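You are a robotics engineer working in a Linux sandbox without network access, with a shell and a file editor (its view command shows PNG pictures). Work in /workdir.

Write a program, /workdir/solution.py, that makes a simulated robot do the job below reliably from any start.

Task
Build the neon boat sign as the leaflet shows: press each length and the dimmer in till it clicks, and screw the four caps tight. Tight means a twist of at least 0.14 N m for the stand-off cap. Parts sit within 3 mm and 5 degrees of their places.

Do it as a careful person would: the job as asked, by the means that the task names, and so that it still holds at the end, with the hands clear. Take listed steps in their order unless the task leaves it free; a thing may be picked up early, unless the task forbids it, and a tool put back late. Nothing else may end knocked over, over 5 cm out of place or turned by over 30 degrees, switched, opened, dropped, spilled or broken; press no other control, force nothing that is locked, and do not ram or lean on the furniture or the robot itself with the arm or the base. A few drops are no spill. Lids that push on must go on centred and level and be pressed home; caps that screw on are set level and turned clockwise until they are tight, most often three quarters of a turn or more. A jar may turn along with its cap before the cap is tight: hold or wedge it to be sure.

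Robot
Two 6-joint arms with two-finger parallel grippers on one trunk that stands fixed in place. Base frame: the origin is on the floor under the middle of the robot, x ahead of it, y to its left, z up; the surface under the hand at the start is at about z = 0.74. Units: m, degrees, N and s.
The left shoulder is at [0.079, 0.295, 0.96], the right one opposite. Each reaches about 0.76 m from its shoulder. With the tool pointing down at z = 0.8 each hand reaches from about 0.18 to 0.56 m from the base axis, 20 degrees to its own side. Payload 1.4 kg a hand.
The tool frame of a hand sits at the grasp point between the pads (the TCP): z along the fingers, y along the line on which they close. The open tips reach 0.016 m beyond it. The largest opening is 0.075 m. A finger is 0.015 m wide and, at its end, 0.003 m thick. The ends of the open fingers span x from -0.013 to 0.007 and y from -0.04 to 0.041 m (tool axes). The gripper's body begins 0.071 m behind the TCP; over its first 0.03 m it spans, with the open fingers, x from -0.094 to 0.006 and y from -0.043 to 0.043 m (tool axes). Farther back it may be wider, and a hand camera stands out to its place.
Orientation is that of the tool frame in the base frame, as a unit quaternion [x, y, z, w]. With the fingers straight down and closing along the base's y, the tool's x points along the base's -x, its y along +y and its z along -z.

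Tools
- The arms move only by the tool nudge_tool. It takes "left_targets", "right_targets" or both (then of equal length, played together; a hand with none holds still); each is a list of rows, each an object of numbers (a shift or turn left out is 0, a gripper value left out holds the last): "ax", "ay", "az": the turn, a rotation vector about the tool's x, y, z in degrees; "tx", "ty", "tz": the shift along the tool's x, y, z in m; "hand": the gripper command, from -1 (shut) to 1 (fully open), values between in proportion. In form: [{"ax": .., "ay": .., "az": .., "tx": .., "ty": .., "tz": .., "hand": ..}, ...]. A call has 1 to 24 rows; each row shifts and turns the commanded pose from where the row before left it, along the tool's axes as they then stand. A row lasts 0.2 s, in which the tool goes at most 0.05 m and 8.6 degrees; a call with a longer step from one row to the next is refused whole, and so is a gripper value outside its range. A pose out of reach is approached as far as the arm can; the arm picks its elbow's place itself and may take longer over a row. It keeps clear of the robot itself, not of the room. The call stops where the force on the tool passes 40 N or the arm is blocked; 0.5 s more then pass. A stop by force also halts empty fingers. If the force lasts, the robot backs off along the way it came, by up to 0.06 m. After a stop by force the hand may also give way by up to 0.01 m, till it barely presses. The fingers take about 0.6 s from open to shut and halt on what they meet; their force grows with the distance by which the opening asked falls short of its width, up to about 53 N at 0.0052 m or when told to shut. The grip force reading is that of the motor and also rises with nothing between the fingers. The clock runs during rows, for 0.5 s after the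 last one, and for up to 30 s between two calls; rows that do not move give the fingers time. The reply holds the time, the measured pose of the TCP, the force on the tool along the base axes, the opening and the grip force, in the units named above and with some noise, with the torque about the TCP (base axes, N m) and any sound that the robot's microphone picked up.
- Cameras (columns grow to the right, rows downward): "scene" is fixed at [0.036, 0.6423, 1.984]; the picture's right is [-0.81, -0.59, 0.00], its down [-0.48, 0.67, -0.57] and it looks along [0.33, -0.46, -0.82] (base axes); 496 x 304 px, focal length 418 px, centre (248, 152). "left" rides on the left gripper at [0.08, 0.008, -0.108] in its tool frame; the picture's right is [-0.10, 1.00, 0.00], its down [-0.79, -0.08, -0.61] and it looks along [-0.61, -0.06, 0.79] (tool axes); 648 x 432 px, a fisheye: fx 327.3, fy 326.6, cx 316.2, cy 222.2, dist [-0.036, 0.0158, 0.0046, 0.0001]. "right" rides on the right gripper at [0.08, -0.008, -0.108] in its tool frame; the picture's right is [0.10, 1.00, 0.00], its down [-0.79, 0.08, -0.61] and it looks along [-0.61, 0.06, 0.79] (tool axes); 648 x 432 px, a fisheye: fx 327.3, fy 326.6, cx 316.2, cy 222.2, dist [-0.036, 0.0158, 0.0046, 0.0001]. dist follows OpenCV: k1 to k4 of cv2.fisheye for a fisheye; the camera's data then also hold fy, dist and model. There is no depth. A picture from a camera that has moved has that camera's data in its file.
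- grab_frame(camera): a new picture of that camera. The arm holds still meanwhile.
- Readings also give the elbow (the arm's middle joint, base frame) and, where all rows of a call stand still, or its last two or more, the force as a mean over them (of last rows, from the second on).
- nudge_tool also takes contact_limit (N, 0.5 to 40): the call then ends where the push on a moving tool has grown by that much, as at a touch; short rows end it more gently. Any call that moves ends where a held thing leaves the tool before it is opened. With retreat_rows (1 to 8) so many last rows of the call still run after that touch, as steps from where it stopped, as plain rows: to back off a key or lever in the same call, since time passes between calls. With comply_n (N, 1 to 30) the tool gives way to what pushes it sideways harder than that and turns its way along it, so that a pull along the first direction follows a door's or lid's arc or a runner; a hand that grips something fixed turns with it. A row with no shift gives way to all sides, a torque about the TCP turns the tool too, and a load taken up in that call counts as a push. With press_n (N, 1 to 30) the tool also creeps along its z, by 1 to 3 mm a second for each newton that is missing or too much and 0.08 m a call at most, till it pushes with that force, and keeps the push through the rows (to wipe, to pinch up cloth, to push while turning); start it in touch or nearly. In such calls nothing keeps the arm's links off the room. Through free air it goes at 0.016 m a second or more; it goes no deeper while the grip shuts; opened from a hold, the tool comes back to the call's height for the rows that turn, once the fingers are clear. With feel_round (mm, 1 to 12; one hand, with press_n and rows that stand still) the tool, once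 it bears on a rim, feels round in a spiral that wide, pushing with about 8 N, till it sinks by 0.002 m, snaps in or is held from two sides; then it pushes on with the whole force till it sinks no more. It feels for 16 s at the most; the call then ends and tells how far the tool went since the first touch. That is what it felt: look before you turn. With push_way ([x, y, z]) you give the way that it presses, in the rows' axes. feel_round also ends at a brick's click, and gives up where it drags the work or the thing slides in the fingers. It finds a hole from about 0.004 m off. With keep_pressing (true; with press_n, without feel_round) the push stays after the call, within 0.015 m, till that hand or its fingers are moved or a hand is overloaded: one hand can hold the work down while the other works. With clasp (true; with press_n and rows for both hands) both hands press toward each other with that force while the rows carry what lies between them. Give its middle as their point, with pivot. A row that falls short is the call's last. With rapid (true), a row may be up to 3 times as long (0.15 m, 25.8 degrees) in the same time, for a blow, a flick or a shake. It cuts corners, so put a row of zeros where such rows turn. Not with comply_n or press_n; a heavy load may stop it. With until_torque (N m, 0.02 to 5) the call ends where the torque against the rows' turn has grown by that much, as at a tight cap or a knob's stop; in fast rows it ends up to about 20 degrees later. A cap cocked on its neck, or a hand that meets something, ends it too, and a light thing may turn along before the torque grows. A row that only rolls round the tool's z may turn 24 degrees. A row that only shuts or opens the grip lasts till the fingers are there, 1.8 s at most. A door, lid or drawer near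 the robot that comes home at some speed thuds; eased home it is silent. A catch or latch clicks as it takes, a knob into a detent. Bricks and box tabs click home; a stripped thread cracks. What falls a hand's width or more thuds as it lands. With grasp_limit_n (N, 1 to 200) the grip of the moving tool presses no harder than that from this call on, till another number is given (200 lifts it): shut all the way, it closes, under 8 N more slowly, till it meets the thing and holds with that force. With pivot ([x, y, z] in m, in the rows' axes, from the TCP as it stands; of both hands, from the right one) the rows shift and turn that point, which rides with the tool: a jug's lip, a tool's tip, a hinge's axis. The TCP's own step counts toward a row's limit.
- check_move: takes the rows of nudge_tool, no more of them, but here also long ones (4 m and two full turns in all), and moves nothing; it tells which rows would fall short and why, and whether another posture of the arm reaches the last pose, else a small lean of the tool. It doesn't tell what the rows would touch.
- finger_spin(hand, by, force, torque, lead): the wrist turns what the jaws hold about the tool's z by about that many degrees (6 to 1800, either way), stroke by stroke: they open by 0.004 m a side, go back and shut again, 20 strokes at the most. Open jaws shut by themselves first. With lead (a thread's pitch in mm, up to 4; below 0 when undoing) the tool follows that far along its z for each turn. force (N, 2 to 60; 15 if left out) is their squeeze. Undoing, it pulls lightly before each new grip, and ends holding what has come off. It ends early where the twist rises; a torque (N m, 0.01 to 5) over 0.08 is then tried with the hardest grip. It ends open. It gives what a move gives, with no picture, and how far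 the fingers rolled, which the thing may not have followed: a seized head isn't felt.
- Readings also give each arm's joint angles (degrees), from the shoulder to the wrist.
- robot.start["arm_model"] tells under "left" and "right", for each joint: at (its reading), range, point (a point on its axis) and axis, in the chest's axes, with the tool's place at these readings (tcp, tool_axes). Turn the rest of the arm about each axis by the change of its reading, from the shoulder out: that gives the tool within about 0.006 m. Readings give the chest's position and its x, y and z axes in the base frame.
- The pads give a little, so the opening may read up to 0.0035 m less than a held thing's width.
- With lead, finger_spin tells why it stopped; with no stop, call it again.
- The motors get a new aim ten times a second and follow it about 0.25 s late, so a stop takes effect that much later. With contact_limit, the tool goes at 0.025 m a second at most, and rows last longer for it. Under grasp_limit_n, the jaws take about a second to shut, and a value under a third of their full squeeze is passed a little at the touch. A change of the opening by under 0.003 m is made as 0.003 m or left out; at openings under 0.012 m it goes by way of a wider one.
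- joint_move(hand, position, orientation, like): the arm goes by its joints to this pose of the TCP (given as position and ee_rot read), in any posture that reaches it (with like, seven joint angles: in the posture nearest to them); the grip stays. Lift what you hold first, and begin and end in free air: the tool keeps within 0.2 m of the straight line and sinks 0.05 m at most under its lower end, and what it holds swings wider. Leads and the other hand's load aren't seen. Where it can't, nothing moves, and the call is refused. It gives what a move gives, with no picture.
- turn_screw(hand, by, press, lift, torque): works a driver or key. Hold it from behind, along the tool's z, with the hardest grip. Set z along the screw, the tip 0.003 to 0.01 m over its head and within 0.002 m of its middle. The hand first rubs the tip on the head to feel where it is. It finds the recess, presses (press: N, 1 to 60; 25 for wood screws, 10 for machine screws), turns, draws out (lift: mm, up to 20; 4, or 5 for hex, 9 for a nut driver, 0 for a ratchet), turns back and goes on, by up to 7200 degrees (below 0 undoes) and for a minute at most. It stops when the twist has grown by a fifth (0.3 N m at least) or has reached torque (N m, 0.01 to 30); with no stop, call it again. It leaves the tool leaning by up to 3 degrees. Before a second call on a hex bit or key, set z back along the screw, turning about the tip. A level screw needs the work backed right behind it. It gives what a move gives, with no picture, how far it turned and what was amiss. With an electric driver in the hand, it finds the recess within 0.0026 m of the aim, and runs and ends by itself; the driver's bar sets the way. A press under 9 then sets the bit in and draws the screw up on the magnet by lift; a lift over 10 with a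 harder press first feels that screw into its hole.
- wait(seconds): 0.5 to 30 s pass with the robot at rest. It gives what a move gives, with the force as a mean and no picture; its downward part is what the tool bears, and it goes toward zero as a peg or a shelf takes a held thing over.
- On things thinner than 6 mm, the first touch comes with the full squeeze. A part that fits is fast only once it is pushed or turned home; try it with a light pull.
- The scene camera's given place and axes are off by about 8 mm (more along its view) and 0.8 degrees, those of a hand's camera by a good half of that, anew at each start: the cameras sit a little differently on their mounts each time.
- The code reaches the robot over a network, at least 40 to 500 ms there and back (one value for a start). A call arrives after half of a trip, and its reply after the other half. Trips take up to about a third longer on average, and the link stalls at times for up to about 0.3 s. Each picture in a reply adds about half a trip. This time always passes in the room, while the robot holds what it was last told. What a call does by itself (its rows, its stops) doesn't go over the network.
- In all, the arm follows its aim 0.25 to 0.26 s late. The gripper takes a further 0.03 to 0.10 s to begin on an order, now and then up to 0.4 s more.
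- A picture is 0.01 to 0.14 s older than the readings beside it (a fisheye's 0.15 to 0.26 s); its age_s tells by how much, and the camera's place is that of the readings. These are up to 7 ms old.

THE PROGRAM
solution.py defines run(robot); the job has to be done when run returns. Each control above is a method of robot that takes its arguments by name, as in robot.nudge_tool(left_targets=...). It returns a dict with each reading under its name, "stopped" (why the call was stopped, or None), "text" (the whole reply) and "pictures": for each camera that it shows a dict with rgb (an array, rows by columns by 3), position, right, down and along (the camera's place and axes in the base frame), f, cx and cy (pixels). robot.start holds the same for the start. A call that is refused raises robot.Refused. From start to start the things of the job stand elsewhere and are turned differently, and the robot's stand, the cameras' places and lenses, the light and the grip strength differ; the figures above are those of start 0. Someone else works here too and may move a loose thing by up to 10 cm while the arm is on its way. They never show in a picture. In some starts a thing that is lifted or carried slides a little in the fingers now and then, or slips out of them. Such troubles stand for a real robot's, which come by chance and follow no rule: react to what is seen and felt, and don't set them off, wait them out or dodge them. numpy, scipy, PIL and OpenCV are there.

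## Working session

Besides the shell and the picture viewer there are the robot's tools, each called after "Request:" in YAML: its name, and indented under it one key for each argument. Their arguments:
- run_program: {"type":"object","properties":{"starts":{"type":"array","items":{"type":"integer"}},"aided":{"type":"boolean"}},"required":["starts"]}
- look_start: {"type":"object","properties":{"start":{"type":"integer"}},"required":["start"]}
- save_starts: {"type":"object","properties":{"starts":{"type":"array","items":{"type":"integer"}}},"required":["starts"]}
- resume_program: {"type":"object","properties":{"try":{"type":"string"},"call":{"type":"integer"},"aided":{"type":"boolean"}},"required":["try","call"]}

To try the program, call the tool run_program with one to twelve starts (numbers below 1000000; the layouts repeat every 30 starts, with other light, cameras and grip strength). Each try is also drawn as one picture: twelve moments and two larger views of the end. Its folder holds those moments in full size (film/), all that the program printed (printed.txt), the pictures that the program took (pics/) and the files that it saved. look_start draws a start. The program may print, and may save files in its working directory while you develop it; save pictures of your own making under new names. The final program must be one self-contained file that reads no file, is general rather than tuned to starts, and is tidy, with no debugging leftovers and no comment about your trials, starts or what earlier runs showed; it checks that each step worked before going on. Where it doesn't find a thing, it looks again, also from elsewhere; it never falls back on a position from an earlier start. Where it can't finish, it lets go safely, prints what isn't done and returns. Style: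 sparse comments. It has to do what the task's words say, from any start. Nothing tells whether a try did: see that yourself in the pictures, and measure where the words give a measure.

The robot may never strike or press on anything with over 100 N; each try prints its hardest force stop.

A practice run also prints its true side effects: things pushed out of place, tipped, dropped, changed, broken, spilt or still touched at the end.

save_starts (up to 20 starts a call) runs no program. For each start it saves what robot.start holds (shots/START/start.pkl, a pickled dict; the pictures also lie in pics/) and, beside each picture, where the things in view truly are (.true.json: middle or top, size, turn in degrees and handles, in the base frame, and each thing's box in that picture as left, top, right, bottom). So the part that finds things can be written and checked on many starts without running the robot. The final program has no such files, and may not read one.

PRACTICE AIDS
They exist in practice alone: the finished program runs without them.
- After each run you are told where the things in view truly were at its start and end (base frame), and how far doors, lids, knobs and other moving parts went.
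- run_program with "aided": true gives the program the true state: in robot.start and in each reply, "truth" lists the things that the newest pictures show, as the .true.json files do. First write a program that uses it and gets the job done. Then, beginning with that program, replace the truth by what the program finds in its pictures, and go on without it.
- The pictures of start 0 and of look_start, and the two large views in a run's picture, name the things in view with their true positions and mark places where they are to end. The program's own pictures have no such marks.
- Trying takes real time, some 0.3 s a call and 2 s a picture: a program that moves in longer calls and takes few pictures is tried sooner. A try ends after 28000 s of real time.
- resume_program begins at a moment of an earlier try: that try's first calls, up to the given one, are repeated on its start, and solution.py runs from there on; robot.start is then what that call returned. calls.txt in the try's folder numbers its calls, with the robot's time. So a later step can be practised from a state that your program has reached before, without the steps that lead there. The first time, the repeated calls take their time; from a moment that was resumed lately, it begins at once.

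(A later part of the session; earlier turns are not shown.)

```bash
cd /workdir; cat src/80_work.py
```

```text
# ---------------------------------------------------------------- picking and placing

GRIP_FORCE = 45
IN_GRIP = (0.0012, 0.0008, 0.0012, 1.5, 1.5, 2.5)
BETWEEN_LOOKS = (0.0013, 0.0013, 0.0013, 0.2, 0.2, 1.5)
SLID, CAP_SLID = (0.006, 0.004, 0.006, 10, 10, 5), (0.003, 0.003, 0.003, 3, 3, 1)


def way_out(tool):
    """Upward along the plane of the pads."""
    closing = tool[:3, 1]
    return unit(UP - closing * closing[2])


def fingertips(arm):
    return apply(arm.tool, (0, 0, 0.014))


def bear_on(arm, touch):
    """Sets the fingertips on a part with a light push; gives how far below it they are aimed."""
    arm.settle(arm.raised(touch, 0.006), arm.aiming_weights([fingertips(arm)]), 2)
    depth = 0.003 + 0.025 * jacobian(arm.hand, arm.q)[2, 1] ** 2
    arm.sink_to(touch, depth)
    return depth


def fills_grip(arm, span):
    return max(span - 0.011, 0.003) < arm.width < span + 0.004


def least_share(thing):
    """How much of a loose part's outline has to show."""
    return 0.5 if thing.shape.name == 'cap' else 0.55 if is_raised(thing.pose) else 0.7


class Handler(Cell):
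    """Moves loose parts about."""

    def widest_opening(self, arm, tool, least):
        relief = Relief(self.bench)
        room = relief.clearance(arm, tool, least)
        for extra in (0.012, 0.008, 0.004):
            if all(relief.clearance(arm, tool, least + e) >= min(room, 0.001) for e in np.arange(0.002, extra + 0.003, 0.002)):
                return least + extra
        return least

    def confirm(self, thing, picture, fit):
        """Brings a part's pose up to date; if the fit does not show it, the part has to be found anew."""
        log('  spot',picture.number,thing.shape.name,fit.count,'%.2f'%fit.share,'sd %.1f'%(1000*np.sqrt(np.trace(fit.covariance[:2,:2]))),untwist(inv(thing.pose)@fit.pose)*S6) #dbg
        raised = is_raised(thing.pose)
        if fit.share < least_share(thing) or np.sqrt(np.trace(fit.covariance[:2, :2])) > (0.01 if raised else 0.0065):
            self.misses.append(thing.pose[:3, 3])
            self.bench.forget(thing)
            self.bench.note(picture)
            raise Trouble('the %s does not lie where it was seen' % thing.shape.name)
        thing.pose, thing.distance = settled(fit.pose), norm(fit.pose[:3, 3] - picture.camera[:3, 3])

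    def find_foot(self, thing, contrary):
        """Looks at a length on its side from beside it, to tell its sharp-edged foot from its rounded top."""
        def rate_eyes(eyes):
            x, y, z = apply(inv(thing.pose), eyes).T
            return ((np.degrees(np.arctan2(abs(y), z)) - 43) / 6) ** 2 + (x / 0.12) ** 2

        middle, distance = thing.pose[:3, 3], max(0.13 + thing.shape.radius, 0.18)
        picture = self.view(self.nearest_arm(middle), middle, distance + FARTHER, room=0.02, rate_eyes=rate_eyes)
        if picture:
            facing = apply(inv(thing.pose), picture.camera[:3, 3])[1] > 0
            _, (_, toward), (_, away) = fit_resting(picture, thing.shape, thing.pose @ pose(turn(2, 0 if facing else 180)), WIDE)
            log('  FOOT',picture.number,'eye',apply(inv(thing.pose),picture.camera[:3,3])*1000,[round(float(f.misfit*f.visible),1) for f in (toward,away)],contrary) #dbg
            fit = toward if shows_crease(picture, thing.shape, toward.pose) != contrary else away
            fit.share = max(toward.share, away.share)
            self.confirm(thing, picture, fit)
        thing.foot_known = True

    def overlook(self, arm, tool):
        """Takes a picture from a little behind a pose of the hand, and steep enough to tell distances."""
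        tilt, back = grid(np.arange(0, 46, 7.5), (0.05, 0.07, 0.09, 0.12)).T
        tools = tool @ pose(turn(1, tilt)) @ pose(None, np.outer(back, -UP))
        slant = angle_between(apply(tools, arm.mount[None, :3, 3])[:, 0] - tool[:3, 3], UP)
        cost = strain(arm, tools, 0) / 2 + ((slant - 35).clip(0) / 8) ** 2 + (tilt / 25) ** 2 + ((back - 0.09) / 0.02) ** 2
        cost[clearances(Relief(self.bench), arm, tools, WIDE_OPEN, np.isfinite(cost)) < 0.015] = np.inf
        log('  overlook slant %.0f tilt %.0f back %.2f cost %.1f'%(slant[cost.argmin()],tilt[cost.argmin()],back[cost.argmin()],cost.min())) #dbg
        self.travel(arm, [tools[cost.argmin()] if np.isfinite(cost.min()) else shifted(tool, HOVER * UP)], WIDE_OPEN)
        return arm.look()

    def locate(self, thing, picture, leeway=0.012):
        """Gives a part's pose as this picture shows it, and that pose's covariance."""
        expected = thing.pose
        ways = fit_resting(picture, thing.shape, expected, WIDE)
        log('  ways',[round(float(f.misfit*f.visible),1) for _,f in ways]) #dbg
        shape, fit = likeliest(ways)
        self.confirm(thing, picture, fit)
        if shape is not thing.shape:
            thing.shape, thing.foot_known = shape, False
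            raise Trouble('the %s rests on another side than expected' % shape.name)
        fit = ways[shape is not shape.upright][1]
        lies = pose(expected[:3, :3], fit.pose[:3, 3]) if shape.name == 'cap' else fit.pose
        thing.pose = settled(lies)
        if norm(apply(expected, shape.line) - apply(thing.pose, shape.line)).max() > leeway:
            raise Trouble('the %s has moved' % shape.name)
        return lies, fit.covariance

    def approach(self, move):
        """Brings the hand to just over a part, by two pictures; gives the part's pose as this arm sees it."""
        arm, thing, shape = move.arm, move.thing, move.thing.shape
        first = self.overlook(arm, thing.pose @ move.hold)
        lies, covariance = self.locate(thing, first)
        tool = lies @ move.hold
        opening = move.opening if move.squared is None else self.widest_opening(arm, thing.pose @ move.hold, move.opening)
        way = way_out(tool)
        arm.glide(arm.joints(np.array([shifted(tool, 0.04 * way), arm.near(tool, 0.02 * way)])), opening)
        for reaches in ((8, 5, 3), WIDE):
            if is_raised(lies):
                fit = fit_shape([first, arm.look()], shape, lies, (0.006, 0.006, 0.006, 5, 5, 3), (12, *reaches))
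            else:
                fit = fit_shape([arm.look()], shape, lies, covariance + variances(BETWEEN_LOOKS), reaches)
            log('  close',fit.count,'%.2f'%fit.share,untwist(inv(lies)@fit.pose)*S6,'open',opening,'z %.1f'%(1000*(fit.pose[2,3]-TABLE_Z))) #dbg
            if fit.share > 0.75 * least_share(thing) and norm(fit.pose[:3, 3] - lies[:3, 3]) < 0.015:
                return fit.pose
        raise Trouble('the %s has moved' % shape.name)

    def roll_over(self, move):
        """Sets one fingertip on a length that lies on its side and spreads the fingers, which tips it onto its foot."""
        arm, thing = move.arm, move.thing
        lies = self.approach(move)
        touch = lies @ move.hold
        bear_on(arm, touch)
        log('  touch miss',apply(inv(lies),arm.tool[:3,3])*1000-move.hold[:3,3]*1000,'F',arm.force) #dbg
        self.bench.remove(thing)
        thing = Thing(thing.shape.upright, thing.pose @ pose(None, (0, 0.0135, 0)))
        self.bench.things.append(thing)
        arm.send(np.linspace(arm.aim, arm.aim + arm.nod(arm.q, 0.005), len(SPREAD))[1:], SPREAD[1:])
        onward = np.degrees(np.linalg.lstsq(jacobian(arm.hand, arm.q), np.r_[0.01 * lies[:3, 1], 0, 0, 0], 0.02)[0])
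        for _ in range(3):
            log('  drag miss',apply(inv(lies),arm.tool[:3,3])*1000-move.hold[:3,3]*1000,'tip z %.1f'%(1000*apply(inv(lies) @ arm.tool, fingers(arm.width))[:, 2].min()),'F',arm.force) #dbg
            if apply(inv(lies) @ arm.tool, fingers(arm.width))[:, 2].min() > 0.007:  # the fingertip is still on top
                arm.send(np.linspace(arm.aim, arm.aim + onward, 3)[1:])
            else: break #dbg
        arm.glide(arm.joints(np.array([shifted(touch, height * UP) for height in (0.015, HOVER)])))
        self.locate(thing, self.overlook(arm, shifted(touch, lies[:3, 1] * 0.012)), np.inf)
        log('  ROLLED') #dbg

    def rake_in(self, move):
        """Sets the shut fingertips down beyond a part, and draws it toward the arm."""
        arm, thing = move.arm, move.thing
        picture = self.view_from_above(arm, thing)
        if picture:
            self.locate(thing, picture)
        start, end = thing.pose @ move.hold, thing.pose @ move.spot
        self.travel(arm, [arm.raised(start, height) for height in (HOVER, 0.022)], 0)
        arm.settle(arm.raised(start, 0.022), tries=2)
        arm.sink_to(start, 0.004)
        log('  rake miss',arm.miss(start)*S6,'F',arm.force,true_of(self.robot,thing.shape.name)) #dbg
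        arm.look() #dbg
        start, end = arm.tool, shifted(end, (arm.tool[2, 3] - end[2, 3] - 0.002) * UP)
        self.bench.forget(thing)
        thing.pose = shifted(thing.pose, 0.8 * (end - start)[:3, 3])
        self.last_seen = thing.pose[:3, 3]
        arm.glide(arm.joints(blend(start, end, 14)))
        log('  raked miss',arm.miss(end)*S6,'F',arm.force) #dbg
        arm.look() #dbg
        arm.glide(arm.joints(np.array([shifted(end, height * UP) for height in (0.02, HOVER)])))
        picture = self.view_from_above(arm, thing)
        if picture:
            self.bench.note(picture)
        log('  RAKED',[(t.shape.name,t.pose[:3,3]) for t in self.bench.things if t.shape.upright is thing.shape.upright],true_of(self.robot,thing.shape.name)) #dbg

    def close_on(self, arm, shape, lies, hold, leeway, deep=False):
        """Comes down around a part and grips it; gives how far the hand was off along its pads."""
        tool = lies @ hold
        arm.ease(tool)
        arm.settle(tool, tries=3)
        if deep:
            arm.sink_to(tool, 0.005)
        log('  grip miss',arm.miss(tool)*S6) #dbg
        miss = arm.miss(tool)[:3]
        if max(abs(miss @ tool[:3, 1]), 1.4 * -miss[2], norm(miss) / 2) > leeway:
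            raise Trouble('the fingers do not get round the %s' % shape.name)
        along_pads = untwist(inv(tool) @ arm.tool) * (1, 0, 1, 0, 1, 0)
        arm.grip(0, grasp_limit_n=GRIP_FORCE)
        if not fills_grip(arm, shape.span(hold)):
            raise Trouble('the fingers have missed the %s' % shape.name)
        return twist(along_pads)

    def take(self, move):
        arm, thing = move.arm, move.thing
        raised = is_raised(thing.pose)
        deep = move.kind == 'carry' and not raised and angle_between(move.hold[:3, 2], -UP) > 30  # heights are less sure then
        off = self.close_on(arm, thing.shape, self.approach(move), move.hold, 0.009 if raised else 0.006, deep)
        self.grasp = self.first_grasp = move.squared @ off
        self.bench.remove(thing)
        self.held = thing
        arm.glide(arm.joints(np.array([shifted(arm.tool, HOVER * UP)])))
        self.check_hold(arm, arm.look())

    @property
    def span(self):
        return self.held.shape.span(self.grasp)

    def check_hold(self, arm, picture):
        """Finds how the part sits in the fingers; gives its pose and its shape as squashed by them."""
        def attempt(scale, spreads, reaches):
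            shape = held.squashed(self.grasp, scale)
            return fit_shape([picture], shape, arm.tool @ inv(self.first_grasp), spreads, reaches,
                             apply(self.grasp, (0, 0, 0.012)), arm.tool @ inv(self.grasp)), shape

        def doubt(attempted):
            return 4 * attempted[0].misfit * attempted[0].visible + attempted[0].surprise

        held = self.held.shape
        if not fills_grip(arm, self.span):
            raise Trouble('the %s has slipped out' % held.name)
        squash = (arm.width + 0.0008) / self.span
        scales = (1,) if held.name == 'cap' else (1, 0.96, 0.92) if squash > 0.85 else squash + np.array([0, -0.04, 0.04])
        wide = CAP_SLID if held.name == 'cap' else SLID
        SHOTS[-1].update(held=held.name,grasp=self.grasp,first=self.first_grasp,side=held is not held.upright) #dbg
        best = min((attempt(s, IN_GRIP, r) for s in scales for r in ((4, 3, 3), (10, 6, 4, 3, 3))), key=doubt)
        slid = min((attempt(s, wide, (18, 14, 10, 6, 4, 3, 3)) for s in scales), key=doubt)
        log('  hold',picture.number,'w %.1f'%(arm.width*1000),best[0].count,'%.2f %.2f'%(best[0].share,slid[0].share),'doubt %.0f %.0f'%(doubt(best),doubt(slid)),untwist(self.first_grasp@inv(arm.tool)@best[0].pose)*S6) #dbg
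        better = slid[0].share > max(best[0].share + 0.08, 0.65 * (held.name == 'cap')) or best[0].surprise > 40
        if better and doubt(slid) < doubt(best) - 40:
            log('  SLID',untwist(self.first_grasp@inv(arm.tool)@slid[0].pose)*S6) #dbg
            best, self.first_grasp = slid, inv(slid[0].pose) @ arm.tool
        self.grasp = inv(best[0].pose) @ arm.tool
        return best[0].pose, best[1]

    def back_out(self, arm):
        tool, way = arm.tool, way_out(arm.tool)
        arm.ease(shifted(tool, 0.008 * way))
        arm.glide(arm.joints(np.array([shifted(tool, 0.016 * way), shifted(tool, 0.016 * way + 0.026 * UP)])))

    def let_go(self, arm, opening):
        self.held = None
        arm.grip(opening)
        self.back_out(arm)

    def put(self, arm, spot):
        thing = self.held
        tool = spot @ set_down(thing.shape, self.grasp)
        self.travel(arm, [shifted(tool, HOVER * UP), arm.near(tool, 0.016 * UP)])
        self.check_hold(arm, arm.look())
        tool = spot @ set_down(thing.shape, self.grasp)
        arm.ease(shifted(tool, -0.006 * UP))
        log('  put miss',arm.miss(tool)*S6,'F',arm.force) #dbg
        if arm.miss(tool)[2] < -0.008:
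            raise Trouble('something is in the way of the %s' % thing.shape.name)
        lies = arm.tool @ inv(self.grasp)
        thing.pose, thing.distance, thing.foot_known = flat_pose(*lies[:2, 3], TABLE_Z, yaw_of(lies)), 0.6, False
        self.bench.things.append(thing)
        self.let_go(arm, self.span + 0.012)

    def set_aside(self, arm):
        """Puts what the hand holds on a free spot of the table."""
        shape = self.held.shape
        spots, crowded = self.bench.free_spots(shape)
        tools = spots @ set_down(shape, self.grasp)
        cost = crowded + strain(arm, tools) + 3 * norm(tools[:, :3, 3] - arm.tool[:3, 3]) + self.random.random(len(tools)) / 2
        best = np.argsort(cost)[:min(np.isfinite(cost).sum(), 300)]
        best = best[Relief(self.bench).clearance(arm, shifted(tools[best], 0.004 * UP), self.span + 0.012) > 0]
        if not len(best):
            raise Trouble('there is no room for the %s' % shape.name)
        self.put(arm, spots[best[0]])


# ---------------------------------------------------------------- fitting parts to the board

PRESSES = (23, 32, 38)  # N
ENTRY = 0.007  # how far over its seat a part meets the clips' lead-ins
ON_TOP = 0.008  # and how far over it the part rests on the clips
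NUDGES = (0, -0.0017, 0.0017, -0.0032, 0.0032)


def key_points(place):
    """Where a part has to go in: at its ends and its clips."""
    return np.r_[place.shape.line[[0, -1]], np.c_[place.clips, np.zeros(len(place.clips))]]


def line_of_sight(arm, board):
    """The way from the camera to the fingertips, in the board's axes, for each metre over the ground."""
    ray = (fingertips(arm) - apply(arm.tool, arm.mount[:3, 3])) @ board[:3, :3]
    return ray / norm(ray[:2])


class Fitter(Handler):
    def sight(self, arm, board, picture=None):
        """Finds the held part and the board in one picture; gives the board's pose as this arm sees it."""
        picture = picture or arm.look()
        held = [self.check_hold(arm, picture)] if self.held else []
        SHOTS[-1].update(board=board,states=[p.state for p in self.bench.places]) #dbg
        fit = fit_board(picture, self.bench.places, board, (0.004, 0.004, 0.003, 1, 1, 1), (8, 5, 3, 3), held)
        log('  board',picture.number,fit.count,'%.2f'%fit.share,untwist(inv(board)@fit.pose)*S6,'sd',np.sqrt(np.diag(fit.covariance))[:3]*1000) #dbg
        if fit.share < 0.45:
            self.board_in_doubt = True
            raise Trouble('the board is not where it was')
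        return fit.pose

    def come_over(self, arm, tool, above, opening=None):
        """Goes to a pose above one on the board, and notes if the board has shifted."""
        board = self.bench.board
        self.travel(arm, [shifted(board @ tool, HOVER * UP), above], opening)
        seen = self.sight(arm, board)
        if norm((seen @ tool - board @ tool)[:2, 3]) > 0.003:
            log('  BOARD SHIFTED') #dbg
            self.calibration.move_board(seen)
        return seen

    def hover(self, arm, seat):
        """The pose from which the shoulder lowers the held part into the lead-ins, just clear of the clips."""
        entry = shifted(seat @ self.grasp, ENTRY * UP)
        lowest = apply(arm.raised(entry, 0.01) @ inv(self.grasp), self.held.shape.points)[:, 2].min()
        return arm.raised(entry, 0.01 + seat[2, 3] - SEAT_HEIGHT + CLIP_HEIGHT + 0.005 - lowest)

    def line_up(self, arm, place, board, seat):
        weights = arm.aiming_weights(apply(arm.tool @ inv(self.grasp), key_points(place)))
        arm.settle(self.hover(arm, board @ seat), weights, 2.5, 2)
        board = self.sight(arm, board)
        arm.settle(self.hover(arm, board @ seat), weights, 1.5, 5)
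        log('  hover miss',arm.miss(self.hover(arm, board@seat))*S6,'worst %.1f'%abs(weights@arm.miss(self.hover(arm, board@seat))).max()) #dbg
        return board

    def gauge(self, arm, place, board, seat):
        """Looks how far the held part's ends and clip points are from their places; gives the board's pose too."""
        points = key_points(place)
        if self.clicked:
            return board, 0 * points
        board = self.sight(arm, board)
        off = apply(inv(board) @ arm.tool @ inv(self.grasp), points) - apply(seat, points)
        log('  off',off.T.ravel()*1000,'F',arm.force,true_of(self.robot,place.shape.name)) #dbg
        return board, off

    def press(self, arm, middle):
        """Presses a gripped part harder and harder till the click, at last leaning over beyond its middle."""
        beyond, most = middle + 0.8 * (middle - fingertips(arm)) * (1, 1, 0), arm.steady_force(middle) - 0.2
        pushes = [(middle, min(force, most)) for before, force in zip((0, *PRESSES), PRESSES) if before + 2 < most]
        self.push_till_click(arm, pushes + [(beyond, min(PRESSES[-1], most - 1))] * int(norm(beyond - middle) > 0.004))

    def push_till_click(self, arm, pushes):
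        with contextlib.suppress(Trouble):
            for point, force in pushes:
                if not self.clicked:
                    arm.push(point, force)

    def note_click(self, place):
        clicked = self.clicked
        self.listen_anew()
        if clicked and place.shape.name != 'cap':
            place.state = 'seated'

    def bring(self, arm, place):
        """Carries the held part over its place; gives the board's pose, and the part's pose on the board."""
        cost, seat, short = (a[0] for a in rate_seats(self.bench, Relief(self.bench), arm, place, self.grasp[None]))
        if not np.isfinite(cost):
            raise Trouble('the %s cannot be seated from this grip' % place.shape.name)
        above, seat = arm.raised(shifted(seat @ self.grasp, ENTRY * UP), 0.016), inv(self.bench.board) @ seat
        self.listen_anew()
        return self.come_over(arm, seat @ self.grasp, above), seat, short

    def leave(self, arm, place, board):
        place.state, place.turned = 'loose', 0
        self.let_go(arm, self.widest_opening(arm, self.bench.board @ inv(board) @ arm.tool, self.span + 0.006))
        self.note_click(place)
        log('  end',self.robot.time) #dbg

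    def seat(self, arm, places):
        """Lowers the held part into the first place that it fits, and presses it in."""
        place, nudges = places[0], [0, *NUDGES]
        board, seat, short = self.bring(arm, place)
        for attempt, nudge in enumerate(nudges):
            ray = line_of_sight(arm, board)
            aimed = shifted(seat, nudge * ray * (1, 1, 0))
            board = self.line_up(arm, place, board, aimed)
            if place.shape.name == 'wave' and arm.width < 0.009 and len(places) > 1:  # it fills the grip only over its own place
                log('  WRONG TWIN') #dbg
                self.held.misfits.append(place)
                return self.seat(arm, places[1:])
            arm.sink_to(board @ seat @ self.grasp, -0.003)
            board, off = self.gauge(arm, place, board, seat)
            if not self.clicked and off[:, 2].mean() < max(0.007, short + 0.0025):
                self.press(arm, apply(board @ seat, place.shape.centre))
                log('  PRESSED',place.shape.name,self.clicked,'short %.1f'%(short*1000)) #dbg
                board, off = self.gauge(arm, place, board, seat)
            if off[:, 2].max() < 0.006:
                return self.leave(arm, place, board)
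            if attempt == 0:  # heights and distances along the line of sight err together
                nudges[1] = np.clip((off[:, 2].mean() - ON_TOP) / ray[2], -0.003, 0.003)
            arm.sink_to(self.hover(arm, board @ aimed), 0)
        raise Trouble('the %s does not go into its place' % place.shape.name)

    def lies_in_place(self, place):
        """Looks at a part that has not clicked. One that lies amiss, or resists every press, is to be taken out again."""
        shape, seat = place.shape, self.bench.board @ place.seat
        arm = self.nearest_arm(seat[:3, 3])
        picture = self.view_from_above(arm, Thing(shape, seat))
        if not picture:
            return True
        seat = self.sight(arm, self.bench.board, picture) @ place.seat
        fits = [fit_shape([picture], shape, shifted(seat, 0.003 * UP), (0.005, 0.005, 0.003, 8, 8, 6), r) for r in (WIDE[2:], WIDE)]
        fit = min(fits, key=lambda fit: fit.misfit)
        off = apply(inv(seat) @ fit.pose, key_points(place)) - key_points(place)
        log('  LIES',picture.number,shape.name,fit.count,'%.2f'%fit.share,off.T.ravel()*1000,true_of(self.robot,shape.name)) #dbg
        if fit.share < 0.5 and place.tries > 2:
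            place.state, self.last_seen = 'empty', seat[:3, 3]
            self.dropped.add(shape)
        elif fit.share >= 0.5 and (norm(off[:, :2]).max() > 0.0035 or place.tries == 6):
            place.state = 'empty'
            self.bench.things.append(Thing(shape, fit.pose, 0.2))
        return place.state != 'empty'

    def press_again(self, move, place):
        """Presses a part that lies loose between its clips: with the fingertips on its top, or with a new grip."""
        arm, tool = move.arm, place.seat @ move.hold
        log('TOP',place.shape.name,arm.hand,move.kind,move.opening,move.hold[:3,3]*1000,'cost %.1f'%move.cost,'tilt %.0f'%angle_between(tool[:3,2],-UP),'t',self.robot.time,'call',self.robot.count) #dbg
        board = self.come_over(arm, tool, arm.near(self.bench.board @ tool, 0.02 * UP), move.opening)
        if move.kind == 'poke':
            arm.settle(arm.raised(shifted(board @ tool, 0.002 * UP), 0.008), arm.aiming_weights([fingertips(arm)]), 2)
            arm.sink_to(board @ tool, 0.002)
            log('  touch',(apply(inv(board),arm.tool[:3,3])-tool[:3,3])*1000,'F',arm.force) #dbg
            forces = min(PRESSES[0], arm.steady_force(fingertips(arm)) - 0.2), PRESSES[-1] + 2 * min(place.tries - 1, 3)
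            self.push_till_click(arm, [(fingertips(arm), force) for force in forces])
        else:
            arm.settle(arm.near(board @ tool, 0.02 * UP), tries=2)
            self.close_on(arm, place.shape, shifted(board @ place.seat, MM * UP), move.hold, 0.006)
            self.press(arm, apply(board @ place.seat, place.shape.centre))
            arm.grip(move.opening)
        log('  PRESSED',place.shape.name,self.clicked) #dbg
        self.back_out(arm)
        self.note_click(place)
        if place.state != 'seated':
            raise Trouble('the %s does not click' % place.shape.name)
```

```bash
cd /workdir; cat src/85_caps.py src/90_job.py; cat dev/harness.py
```

```text
# ---------------------------------------------------------------- screwing the caps tight

CAP_OPENING = 0.034
CAP_LIFT = 0.02  # takes the fingers over the cap and its neighbours
CAP_GRIP = 34  # so light that the fingers slip before a thread suffers
TIGHT = 0.17  # N m
STROKE_STEP = 7.5
LEAST_TURN, USUAL_TURN, MOST_TURN = 900, 1040, 1700  # degrees that a cap takes from its stud's tip to tight
CAP_NUDGES = np.array([(-0.5, 0), (-0.5, 0), (-1.7, 0), (0.7, 0), (-0.5, 1), (-0.5, -1), (-2.9, 0), (1.9, 0),
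                       (-1.7, -1.2), (0.7, 1.2), (-1.7, 1.2), (0.7, -1.2)]) * MM  # along and across the line of sight
ABOUT_CAP = np.diag(1 / np.r_[0.003, 0.003, 0.0025, np.radians([2, 2, 6])])


def longest_stroke(relief, arm, seat, hold):
    """A cap's poses along the longest clockwise turn that the hand can give it from this grip."""
    caps = seat @ pose(turn(2, -np.arange(0, 720, STROKE_STEP)))
    free = rate(relief, arm, caps @ hold, CAP_OPENING) < 3
    run = max(np.split(np.arange(len(free)), np.flatnonzero(~free)), key=len)[1:]
    return caps[run[max(len(run) - 20, 0) // 2:][:20]]


class CapFitter(Fitter):
    def set_on_stud(self, arm, place):
        """Lowers the held cap at one spot after another, till it drops over its stud."""
        board, seat, _ = self.bring(arm, place)
        for along, across in CAP_NUDGES:
            ray = line_of_sight(arm, board)
            aimed = shifted(seat, along * ray * (1, 1, 0) + across * np.cross(UP, ray))
            board = self.line_up(arm, place, board, aimed)
            arm.sink_to(board @ seat @ self.grasp, 0.001)
            board, (off, *_) = self.gauge(arm, place, board, seat)
            log('  along %.1f across %.1f z %.1f slope %.2f'%(off[:2]@ray[:2]*1000,off@np.cross(UP,ray)*1000,off[2]*1000,ray[2])) #dbg
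            if off[2] < STUD.height - 0.0027 and norm(off[:2]) < 0.006:
                return self.leave(arm, place, board)
            farther = np.clip((STUD.height - off[2]) / ray[2], -0.004, 0.004)  # it rests on the stud's tip, which tells its distance
            self.grasp = self.first_grasp = inv(shifted(arm.tool @ inv(self.grasp), farther * board[:3, :3] @ ray)) @ arm.tool
            arm.sink_to(self.hover(arm, board @ aimed), 0)
        raise Trouble('the cap does not go onto its stud')

    def choose_stroke(self, place):
        """An arm, and its poses on the board for a long stroke; a different one at each try."""
        relief, board, options = Relief(self.bench), self.bench.board, []
        for arm, (pitch, hold) in itertools.product(self.arms.values(), zip(PITCHES, grasps_for(place.shape).tools[::2])):
            tools = longest_stroke(relief, arm, board @ place.seat, hold) @ hold
            if len(tools) > 3:
                options.append((40 / (len(tools) - 1) + (pitch / 45) ** 2 + strain(arm, tools).max() / 2, arm, inv(board) @ tools))
        if not options:
            raise Trouble('a cap is out of reach')
        _, arm, tools = sorted(options, key=lambda option: option[0])[(place.tries - 1) % min(len(options), 3)]
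        return arm, tools

    def grip_cap(self, arm, place, tool):
        """Comes down around a cap that sits on its stud, and grips it."""
        for _ in range(3):
            arm.settle(arm.near(tool, CAP_LIFT * UP), ABOUT_CAP, 0.7, 3)
            above=arm.miss(arm.near(tool, CAP_LIFT * UP)) #dbg
            arm.ease(tool)
            miss=arm.miss(tool) #dbg
            if arm.miss(tool)[2] > -0.008:
                arm.settle(tool, ABOUT_CAP, 1, 2)
            log('  cap miss',above[:3]*1000,miss[:3]*1000,arm.miss(tool)[:3]*1000) #dbg
            if norm(arm.miss(tool)[:3]) < 0.007:
                break
        else:
            raise Trouble('the fingers do not get round the cap')
        arm.grip(0, grasp_limit_n=CAP_GRIP)
        if arm.width < 0.01 and place.turned < 100 and place.tries > 1:
            place.state, self.last_seen = 'empty', tool[:3, 3]
            self.dropped.add(place.shape)
        if abs(arm.width - place.shape.width) > 0.003:
            raise Trouble('the fingers have missed the cap')

    def stroke(self, arm, axis, degrees):
        """Turns the gripped cap clockwise; gives how far it went, and whether the twist stopped it."""
        start, resisted = arm.tool, False
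        spins = pose(turn(2, -np.arange(0, degrees + 1, STROKE_STEP)[1:]), -0.003 * UP)
        path = arm.joints(axis @ spins @ inv(axis) @ start)
        try:
            arm.glide(path[np.cumprod(~np.isnan(path[:, 0]), dtype=bool)], until_torque=TIGHT)
        except Trouble as stop:
            resisted = 'torque' in str(stop)
            if not resisted:
                raise
        return -yaw_of(arm.tool @ inv(start)), resisted

    def screw_tight(self, place):
        """Turns a cap stroke by stroke, till it resists the twist again and again."""
        arm, tools = self.choose_stroke(place)
        opening = min(self.widest_opening(arm, self.bench.board @ tool, CAP_OPENING) for tool in tools[::2])
        log('CAP',arm.hand,place.seat[:2,3],'stroke',(len(tools)-1)*STROKE_STEP,'tilt %.0f'%angle_between(tools[0,:3,2],-UP),'open',opening,'t',self.robot.time,'call',self.robot.count) #dbg
        board, stops = self.come_over(arm, tools[0], arm.near(self.bench.board @ tools[0], CAP_LIFT * UP), opening), 0
        while True:
            hh=cap_height(self,board,place) #dbg
            self.grip_cap(arm, place, board @ tools[0])
            turned, resisted = self.stroke(arm, board @ place.seat, (len(tools) - 1) * STROKE_STEP)
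            log('  stroke',round(turned),resisted,'sum %.0f'%place.turned,hh,'w %.1f'%(arm.width*1000),'M',arm.reply[arm.hand+'_moment'],'board',board[:2,3]*1000,'%.1f'%yaw_of(board),'t',self.robot.time) #dbg
            place.turned += turned
            arm.grip(opening)
            stops = resisted * (1 + stops * (turned < 35))
            if stops >= (2 if place.turned > USUAL_TURN else 4) or place.turned > MOST_TURN:
                break
            done = tools[:max(round(turned / STROKE_STEP), 1)]
            back = np.r_[[shifted(arm.tool, CAP_LIFT * part * UP) for part in (0.5, 1)], shifted(board @ done[:0:-2], CAP_LIFT * UP)]
            back = arm.joints(np.r_[back, [arm.near(board @ tools[0], CAP_LIFT * UP)]])
            arm.glide(back[~np.isnan(back[:, 0])])
            board = self.sight(arm, board)
        probe(self,arm,board,place,tools,opening) #dbg
        self.back_out(arm)
        self.calibration.move_board(board)
        if not resisted or place.turned < LEAST_TURN * (place.tries < 3):
            place.turned = min(place.turned, LEAST_TURN)
            raise Trouble('the cap does not screw tight')
        place.state = 'seated'
# ---------------------------------------------------------------- the job

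TRIES = 9  # setbacks allowed for each part
MOST_TIME = 5500  # s
MISHAPS = (Trouble, ValueError, cv2.error)


class Lost(Trouble):
    """No more of a kind of part can be found or reached."""


class Job(CapFitter):
    def __init__(self, robot):
        super().__init__(robot)
        self.move, self.failed = None, []

    def choices(self, places):
        """Pairs of a loose part and a place for it: parts on the board first, then the most promising, then the closest."""
        def rank(pair):
            thing, place = pair
            misses = sum(norm(at - thing.pose[:3, 3]) < 0.02 for at in self.misses)
            return (misses - is_raised(thing.pose) * 1.6 + thing.misfits.count(place) - len(thing.misfits) / 2
                    + norm(thing.pose[:3, 3] - (self.bench.board @ place.seat)[:3, 3]) / 4)

        pairs = [(thing, place) for thing in self.bench.things for place in places if thing.shape.upright is place.shape]
        return [pair for pair in sorted(pairs, key=rank) if rank(pair) < 2.9]

    def plan(self, places):
        for thing, place in self.choices(places):
            self.last_seen = thing.pose[:3, 3]
            if thing.shape is not place.shape and not thing.foot_known:
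                self.find_foot(thing, sum(move.kind == 'roll' for move in self.failed) == 5)
            move = plan_move(self.bench, list(self.arms.values()), thing, place, self.failed)
            if move:
                return move, place
        return None

    def search(self, places):
        """Looks for a part that can be taken: from all sides where one was last seen, then all over the table."""
        last, shape = self.last_seen[:2], places[0].shape
        spots = sorted(grid((0.28, 0.46, 0.64), np.arange(-0.63, 0.64, 0.18)), key=lambda spot: norm(spot - last))
        looks = [(last, h) for h in (0, 60, -60)] + [(spot, h) for h in (0, 50) for spot in spots]
        for number, (spot, heading) in enumerate(looks):
            if number > 2 and len({thing for thing, _ in self.choices(places)}) >= len(places):
                break
            picture = self.view(self.nearest_arm(spot), (*spot, TABLE_Z + 0.01), 0.25, (heading, -10, 0))
            if picture:
                self.bench.note(picture, shape if shape in self.dropped else None)
                log('  search',picture.number,spot,[(t.shape.name,t.pose[:3,3]) for t in self.bench.things if t.shape.upright is places[0].shape],true_of(self.robot,places[0].shape.name)) #dbg
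                planned = self.plan(places)
                if planned or any(place.state == 'loose' for place in places):
                    return planned
        raise Lost('no %s can be found within reach' % shape.name)

    def fasten(self, place):
        place.tries += 1
        if place.shape.name == 'cap':
            return self.screw_tight(place)
        if not self.lies_in_place(place):
            raise Trouble('the %s does not lie in its place' % place.shape.name)
        self.move = plan_press(self.bench, self.arms.values(), place, self.failed)
        if not self.move:
            raise Trouble('there is no room to press the %s' % place.shape.name)
        self.press_again(self.move, place)

    def advance(self, places):
        """One move toward filling one of these like places."""
        planned = all(place.state == 'empty' for place in places) and (self.plan(places) or self.search(places))
        for place in places:
            if place.state == 'loose':
                return self.fasten(place)
        move, place = planned
        self.move = move
        log('MOVE',move.thing.shape.name,move.arm.hand,'cost %.1f'%move.cost,move.kind,None if move.spot is None else move.spot[:2,3],'from',move.thing.pose[:3,3],'to',place.seat[:2,3],'hold',move.hold[:3,3]*1000,'tilt %.0f'%angle_between(move.hold[:3,2],-UP),'t',self.robot.time,'call',self.robot.count) #dbg
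        if move.kind == 'roll':
            return self.roll_over(move)
        if move.kind == 'rake':
            return self.rake_in(move)
        self.take(move)
        if move.kind == 'carry':
            move.thing.carries += 1
            self.put(move.arm, move.spot)
        elif place.shape.name == 'cap':
            self.set_on_stud(move.arm, place)
        else:
            self.seat(move.arm, [place] + [p for p in places if p is not place and p not in move.thing.misfits])

    def give_up_hold(self, arm):
        self.dropped.add(self.held.shape.upright)
        self.last_seen, self.held = (arm.tool @ inv(self.grasp))[:3, 3], None

    def clear_hand(self, arm):
        if self.held and not fills_grip(arm, self.span):
            self.give_up_hold(arm)
        if Relief(self.bench).clearance(arm, arm.tool, arm.width) < 0.02:
            self.back_out(arm) if self.held else self.let_go(arm, arm.width + 0.008)
        if self.board_in_doubt:
            self.find_board_again(arm)
        if self.held:
            self.set_aside(arm)

    def recover(self):
        """Gets the hand empty and clear after a setback."""
        for _ in range(3):
            with contextlib.suppress(*MISHAPS):
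                return self.clear_hand(self.busy)
        if self.held:
            self.give_up_hold(self.busy)
        with contextlib.suppress(*MISHAPS):
            self.let_go(self.busy, self.busy.width + 0.012)

    def fill(self, places):
        """Works at a step of the leaflet till its places are filled, or it has failed too often."""
        self.failed, self.misses, setbacks = [], [], 0
        self.listen_anew()
        for place in places:
            place.tries = 0
        while setbacks < TRIES * len(places) and (unfilled := [p for p in places if p.state != 'seated' and p.tries < TRIES - 1]):
            if max(arm.reply['time_s'] for arm in self.arms.values()) > MOST_TIME:
                raise Trouble('the time is up')
            self.move = None
            try:
                self.advance(unfilled)
                setbacks += 0.25
            except Lost as lost:
                log('LOST',lost) #dbg
                return
            except MISHAPS as trouble:
                log('TROUBLE',trouble,'' if isinstance(trouble,Trouble) else traceback.format_exc()) #dbg
                setbacks += 1
                self.failed += [self.move] if self.move else []
                self.recover()

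    def inspect(self):
        """Looks over the board; a place that is seen to be bare has to be filled again."""
        places, counts = self.bench.places, 0
        for arm, x in itertools.product(self.arms.values(), (-0.05, 0.05)):
            picture = self.view(arm, self.bench.board[:3, 3] + (x, 0.06 * SIDE[arm.hand], 0), 0.27)
            fit = picture and fit_board(picture, places, self.bench.board, (0.004,) * 3 + (1,) * 3, (8, 5, 3, 3))
            if fit and fit.share > 0.5:
                counts = counts + np.array([coverage(picture, p.shape, fit.pose @ p.seat) for p in places])
        log('INSPECT',np.transpose(counts)) #dbg
        for place, (shown, coloured) in zip(places, counts + np.zeros((len(places), 2))):
            if place.state != 'empty' and shown > 15 and coloured < 0.15 * shown:
                place.state = 'empty'
                self.dropped.add(place.shape)

    def build(self):
        self.survey()
        steps = [list(step) for _, step in itertools.groupby(self.bench.places, lambda place: place.shape)]
        for step in steps[:-1] + steps:
            self.fill(step)
        self.inspect()
        for step in steps:
            self.fill(step)


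def run(robot):
    job = Job(robot)
    try:
        job.build()
    except MISHAPS as trouble:
        print('Stopped:', trouble)
        job.recover()
    for arm in job.arms.values():
        with contextlib.suppress(*MISHAPS):
            job.park(arm)
    undone = [place.shape.name for place in job.bench.places if place.state != 'seated']
    print('Not done: ' + ', '.join(undone) if undone else 'The sign is built.')
import pickle,os,time,traceback,re
np.set_printoptions(precision=2,suppress=True,linewidth=200)
LOG=open('log.txt','w');SHOTS=[];LAST=[];CALLS=[]
S6=np.array([1000,1000,1000,57.3,57.3,57.3])
def log(*a): print(*a,file=LOG,flush=True)
class Spy:
    def __init__(s,robot,count=0): s._r=robot;s.start=robot.start;s.Refused=robot.Refused;s.count=count;s.truth=robot.start.get('truth');s.time=robot.start.get('time_s',0)
    def __getattr__(s,name):
        f=getattr(s._r,name)
        def call(**k):
            try: r=f(**k)
            except s.Refused as e: log('  REFUSED',name,str(e)[:300]);raise
            s.count+=1;s.time=r.get('time_s',s.time)
            if r.get('pictures'): s.truth=r.get('truth')
            CALLS.append((s.count,name,k,{a:b for a,b in r.items() if a not in('pictures','truth')}))
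            extra=[l for l in r['text'].splitlines() if not re.match(r'(time_s|left_|right_|chest|right joints|left joints|stops so far)',l)]
            if extra and name!='grab_frame': log('  #%d %s: %s'%(s.count,name,' | '.join(extra)[:400]))
            return r
        return call
_look=Arm.look
def look(arm):
    p=_look(arm);p.number=len(SHOTS);LAST[:]=[p]
    SHOTS.append(dict(call=arm.robot.count,hand=arm.hand,q=p.q,tool=p.tool,mount=p.mount,gain=arm.gain,width=arm.width,truth=arm.robot.truth,force=arm.force));return p
Arm.look=look
class _P(pickle.Pickler):
    def persistent_id(s,o):
        if isinstance(o,Spy): return 'robot'
        if isinstance(o,type) and globals().get(o.__name__) is o and o.__module__==Arm.__module__: return 'class '+o.__name__
def checkpoint(w,tag,*more):
    with open('ck_%s.pkl'%tag,'wb') as f: _P(f).dump((w.robot.count,w,more))
    log('checkpoint',tag,'call',w.robot.count,'t',w.robot.time)
def restore(robot,path):
    spy=Spy(robot) if robot else None
    class U(pickle.Unpickler):
        def persistent_load(s,i): return spy if i=='robot' else globals()[i[6:]]
    count,w,more=U(open(path,'rb')).load()
    if spy: spy.count=count
    return (w,*more)
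def true_of(robot,name):
    t=robot.truth;t=t['things'] if isinstance(t,dict) else t or []
    return [(x['centre'],x['yaw'],x.get('tilt')) for x in t if name in x['name']]
def guarded(f):
    def run(robot):
        pickle.dump({k:v for k,v in robot.start.items() if k!='pictures'},open('start.pkl','wb'))
        try: f(robot)
        except Exception: s=traceback.format_exc();log(s);print(s[-600:])
        finally: pickle.dump((SHOTS,CALLS),open('calls.pkl','wb'))
    return run
def cap_height(job,board,place):
    p=LAST[0];g=board@place.seat;f=fit_shape([p],place.shape,g,(.0002,.0002,.004,1,1,1),(8,5,3,3))
    return 'pic %d h %.1f (%.2f)'%(p.number,1000*(inv(g)@f.pose)[2,3],f.share)
def probe(*a): pass
def groups(job):
    out={}
    for p in job.bench.places: out.setdefault(p.shape,[]).append(p)
    return list(out.values())
```

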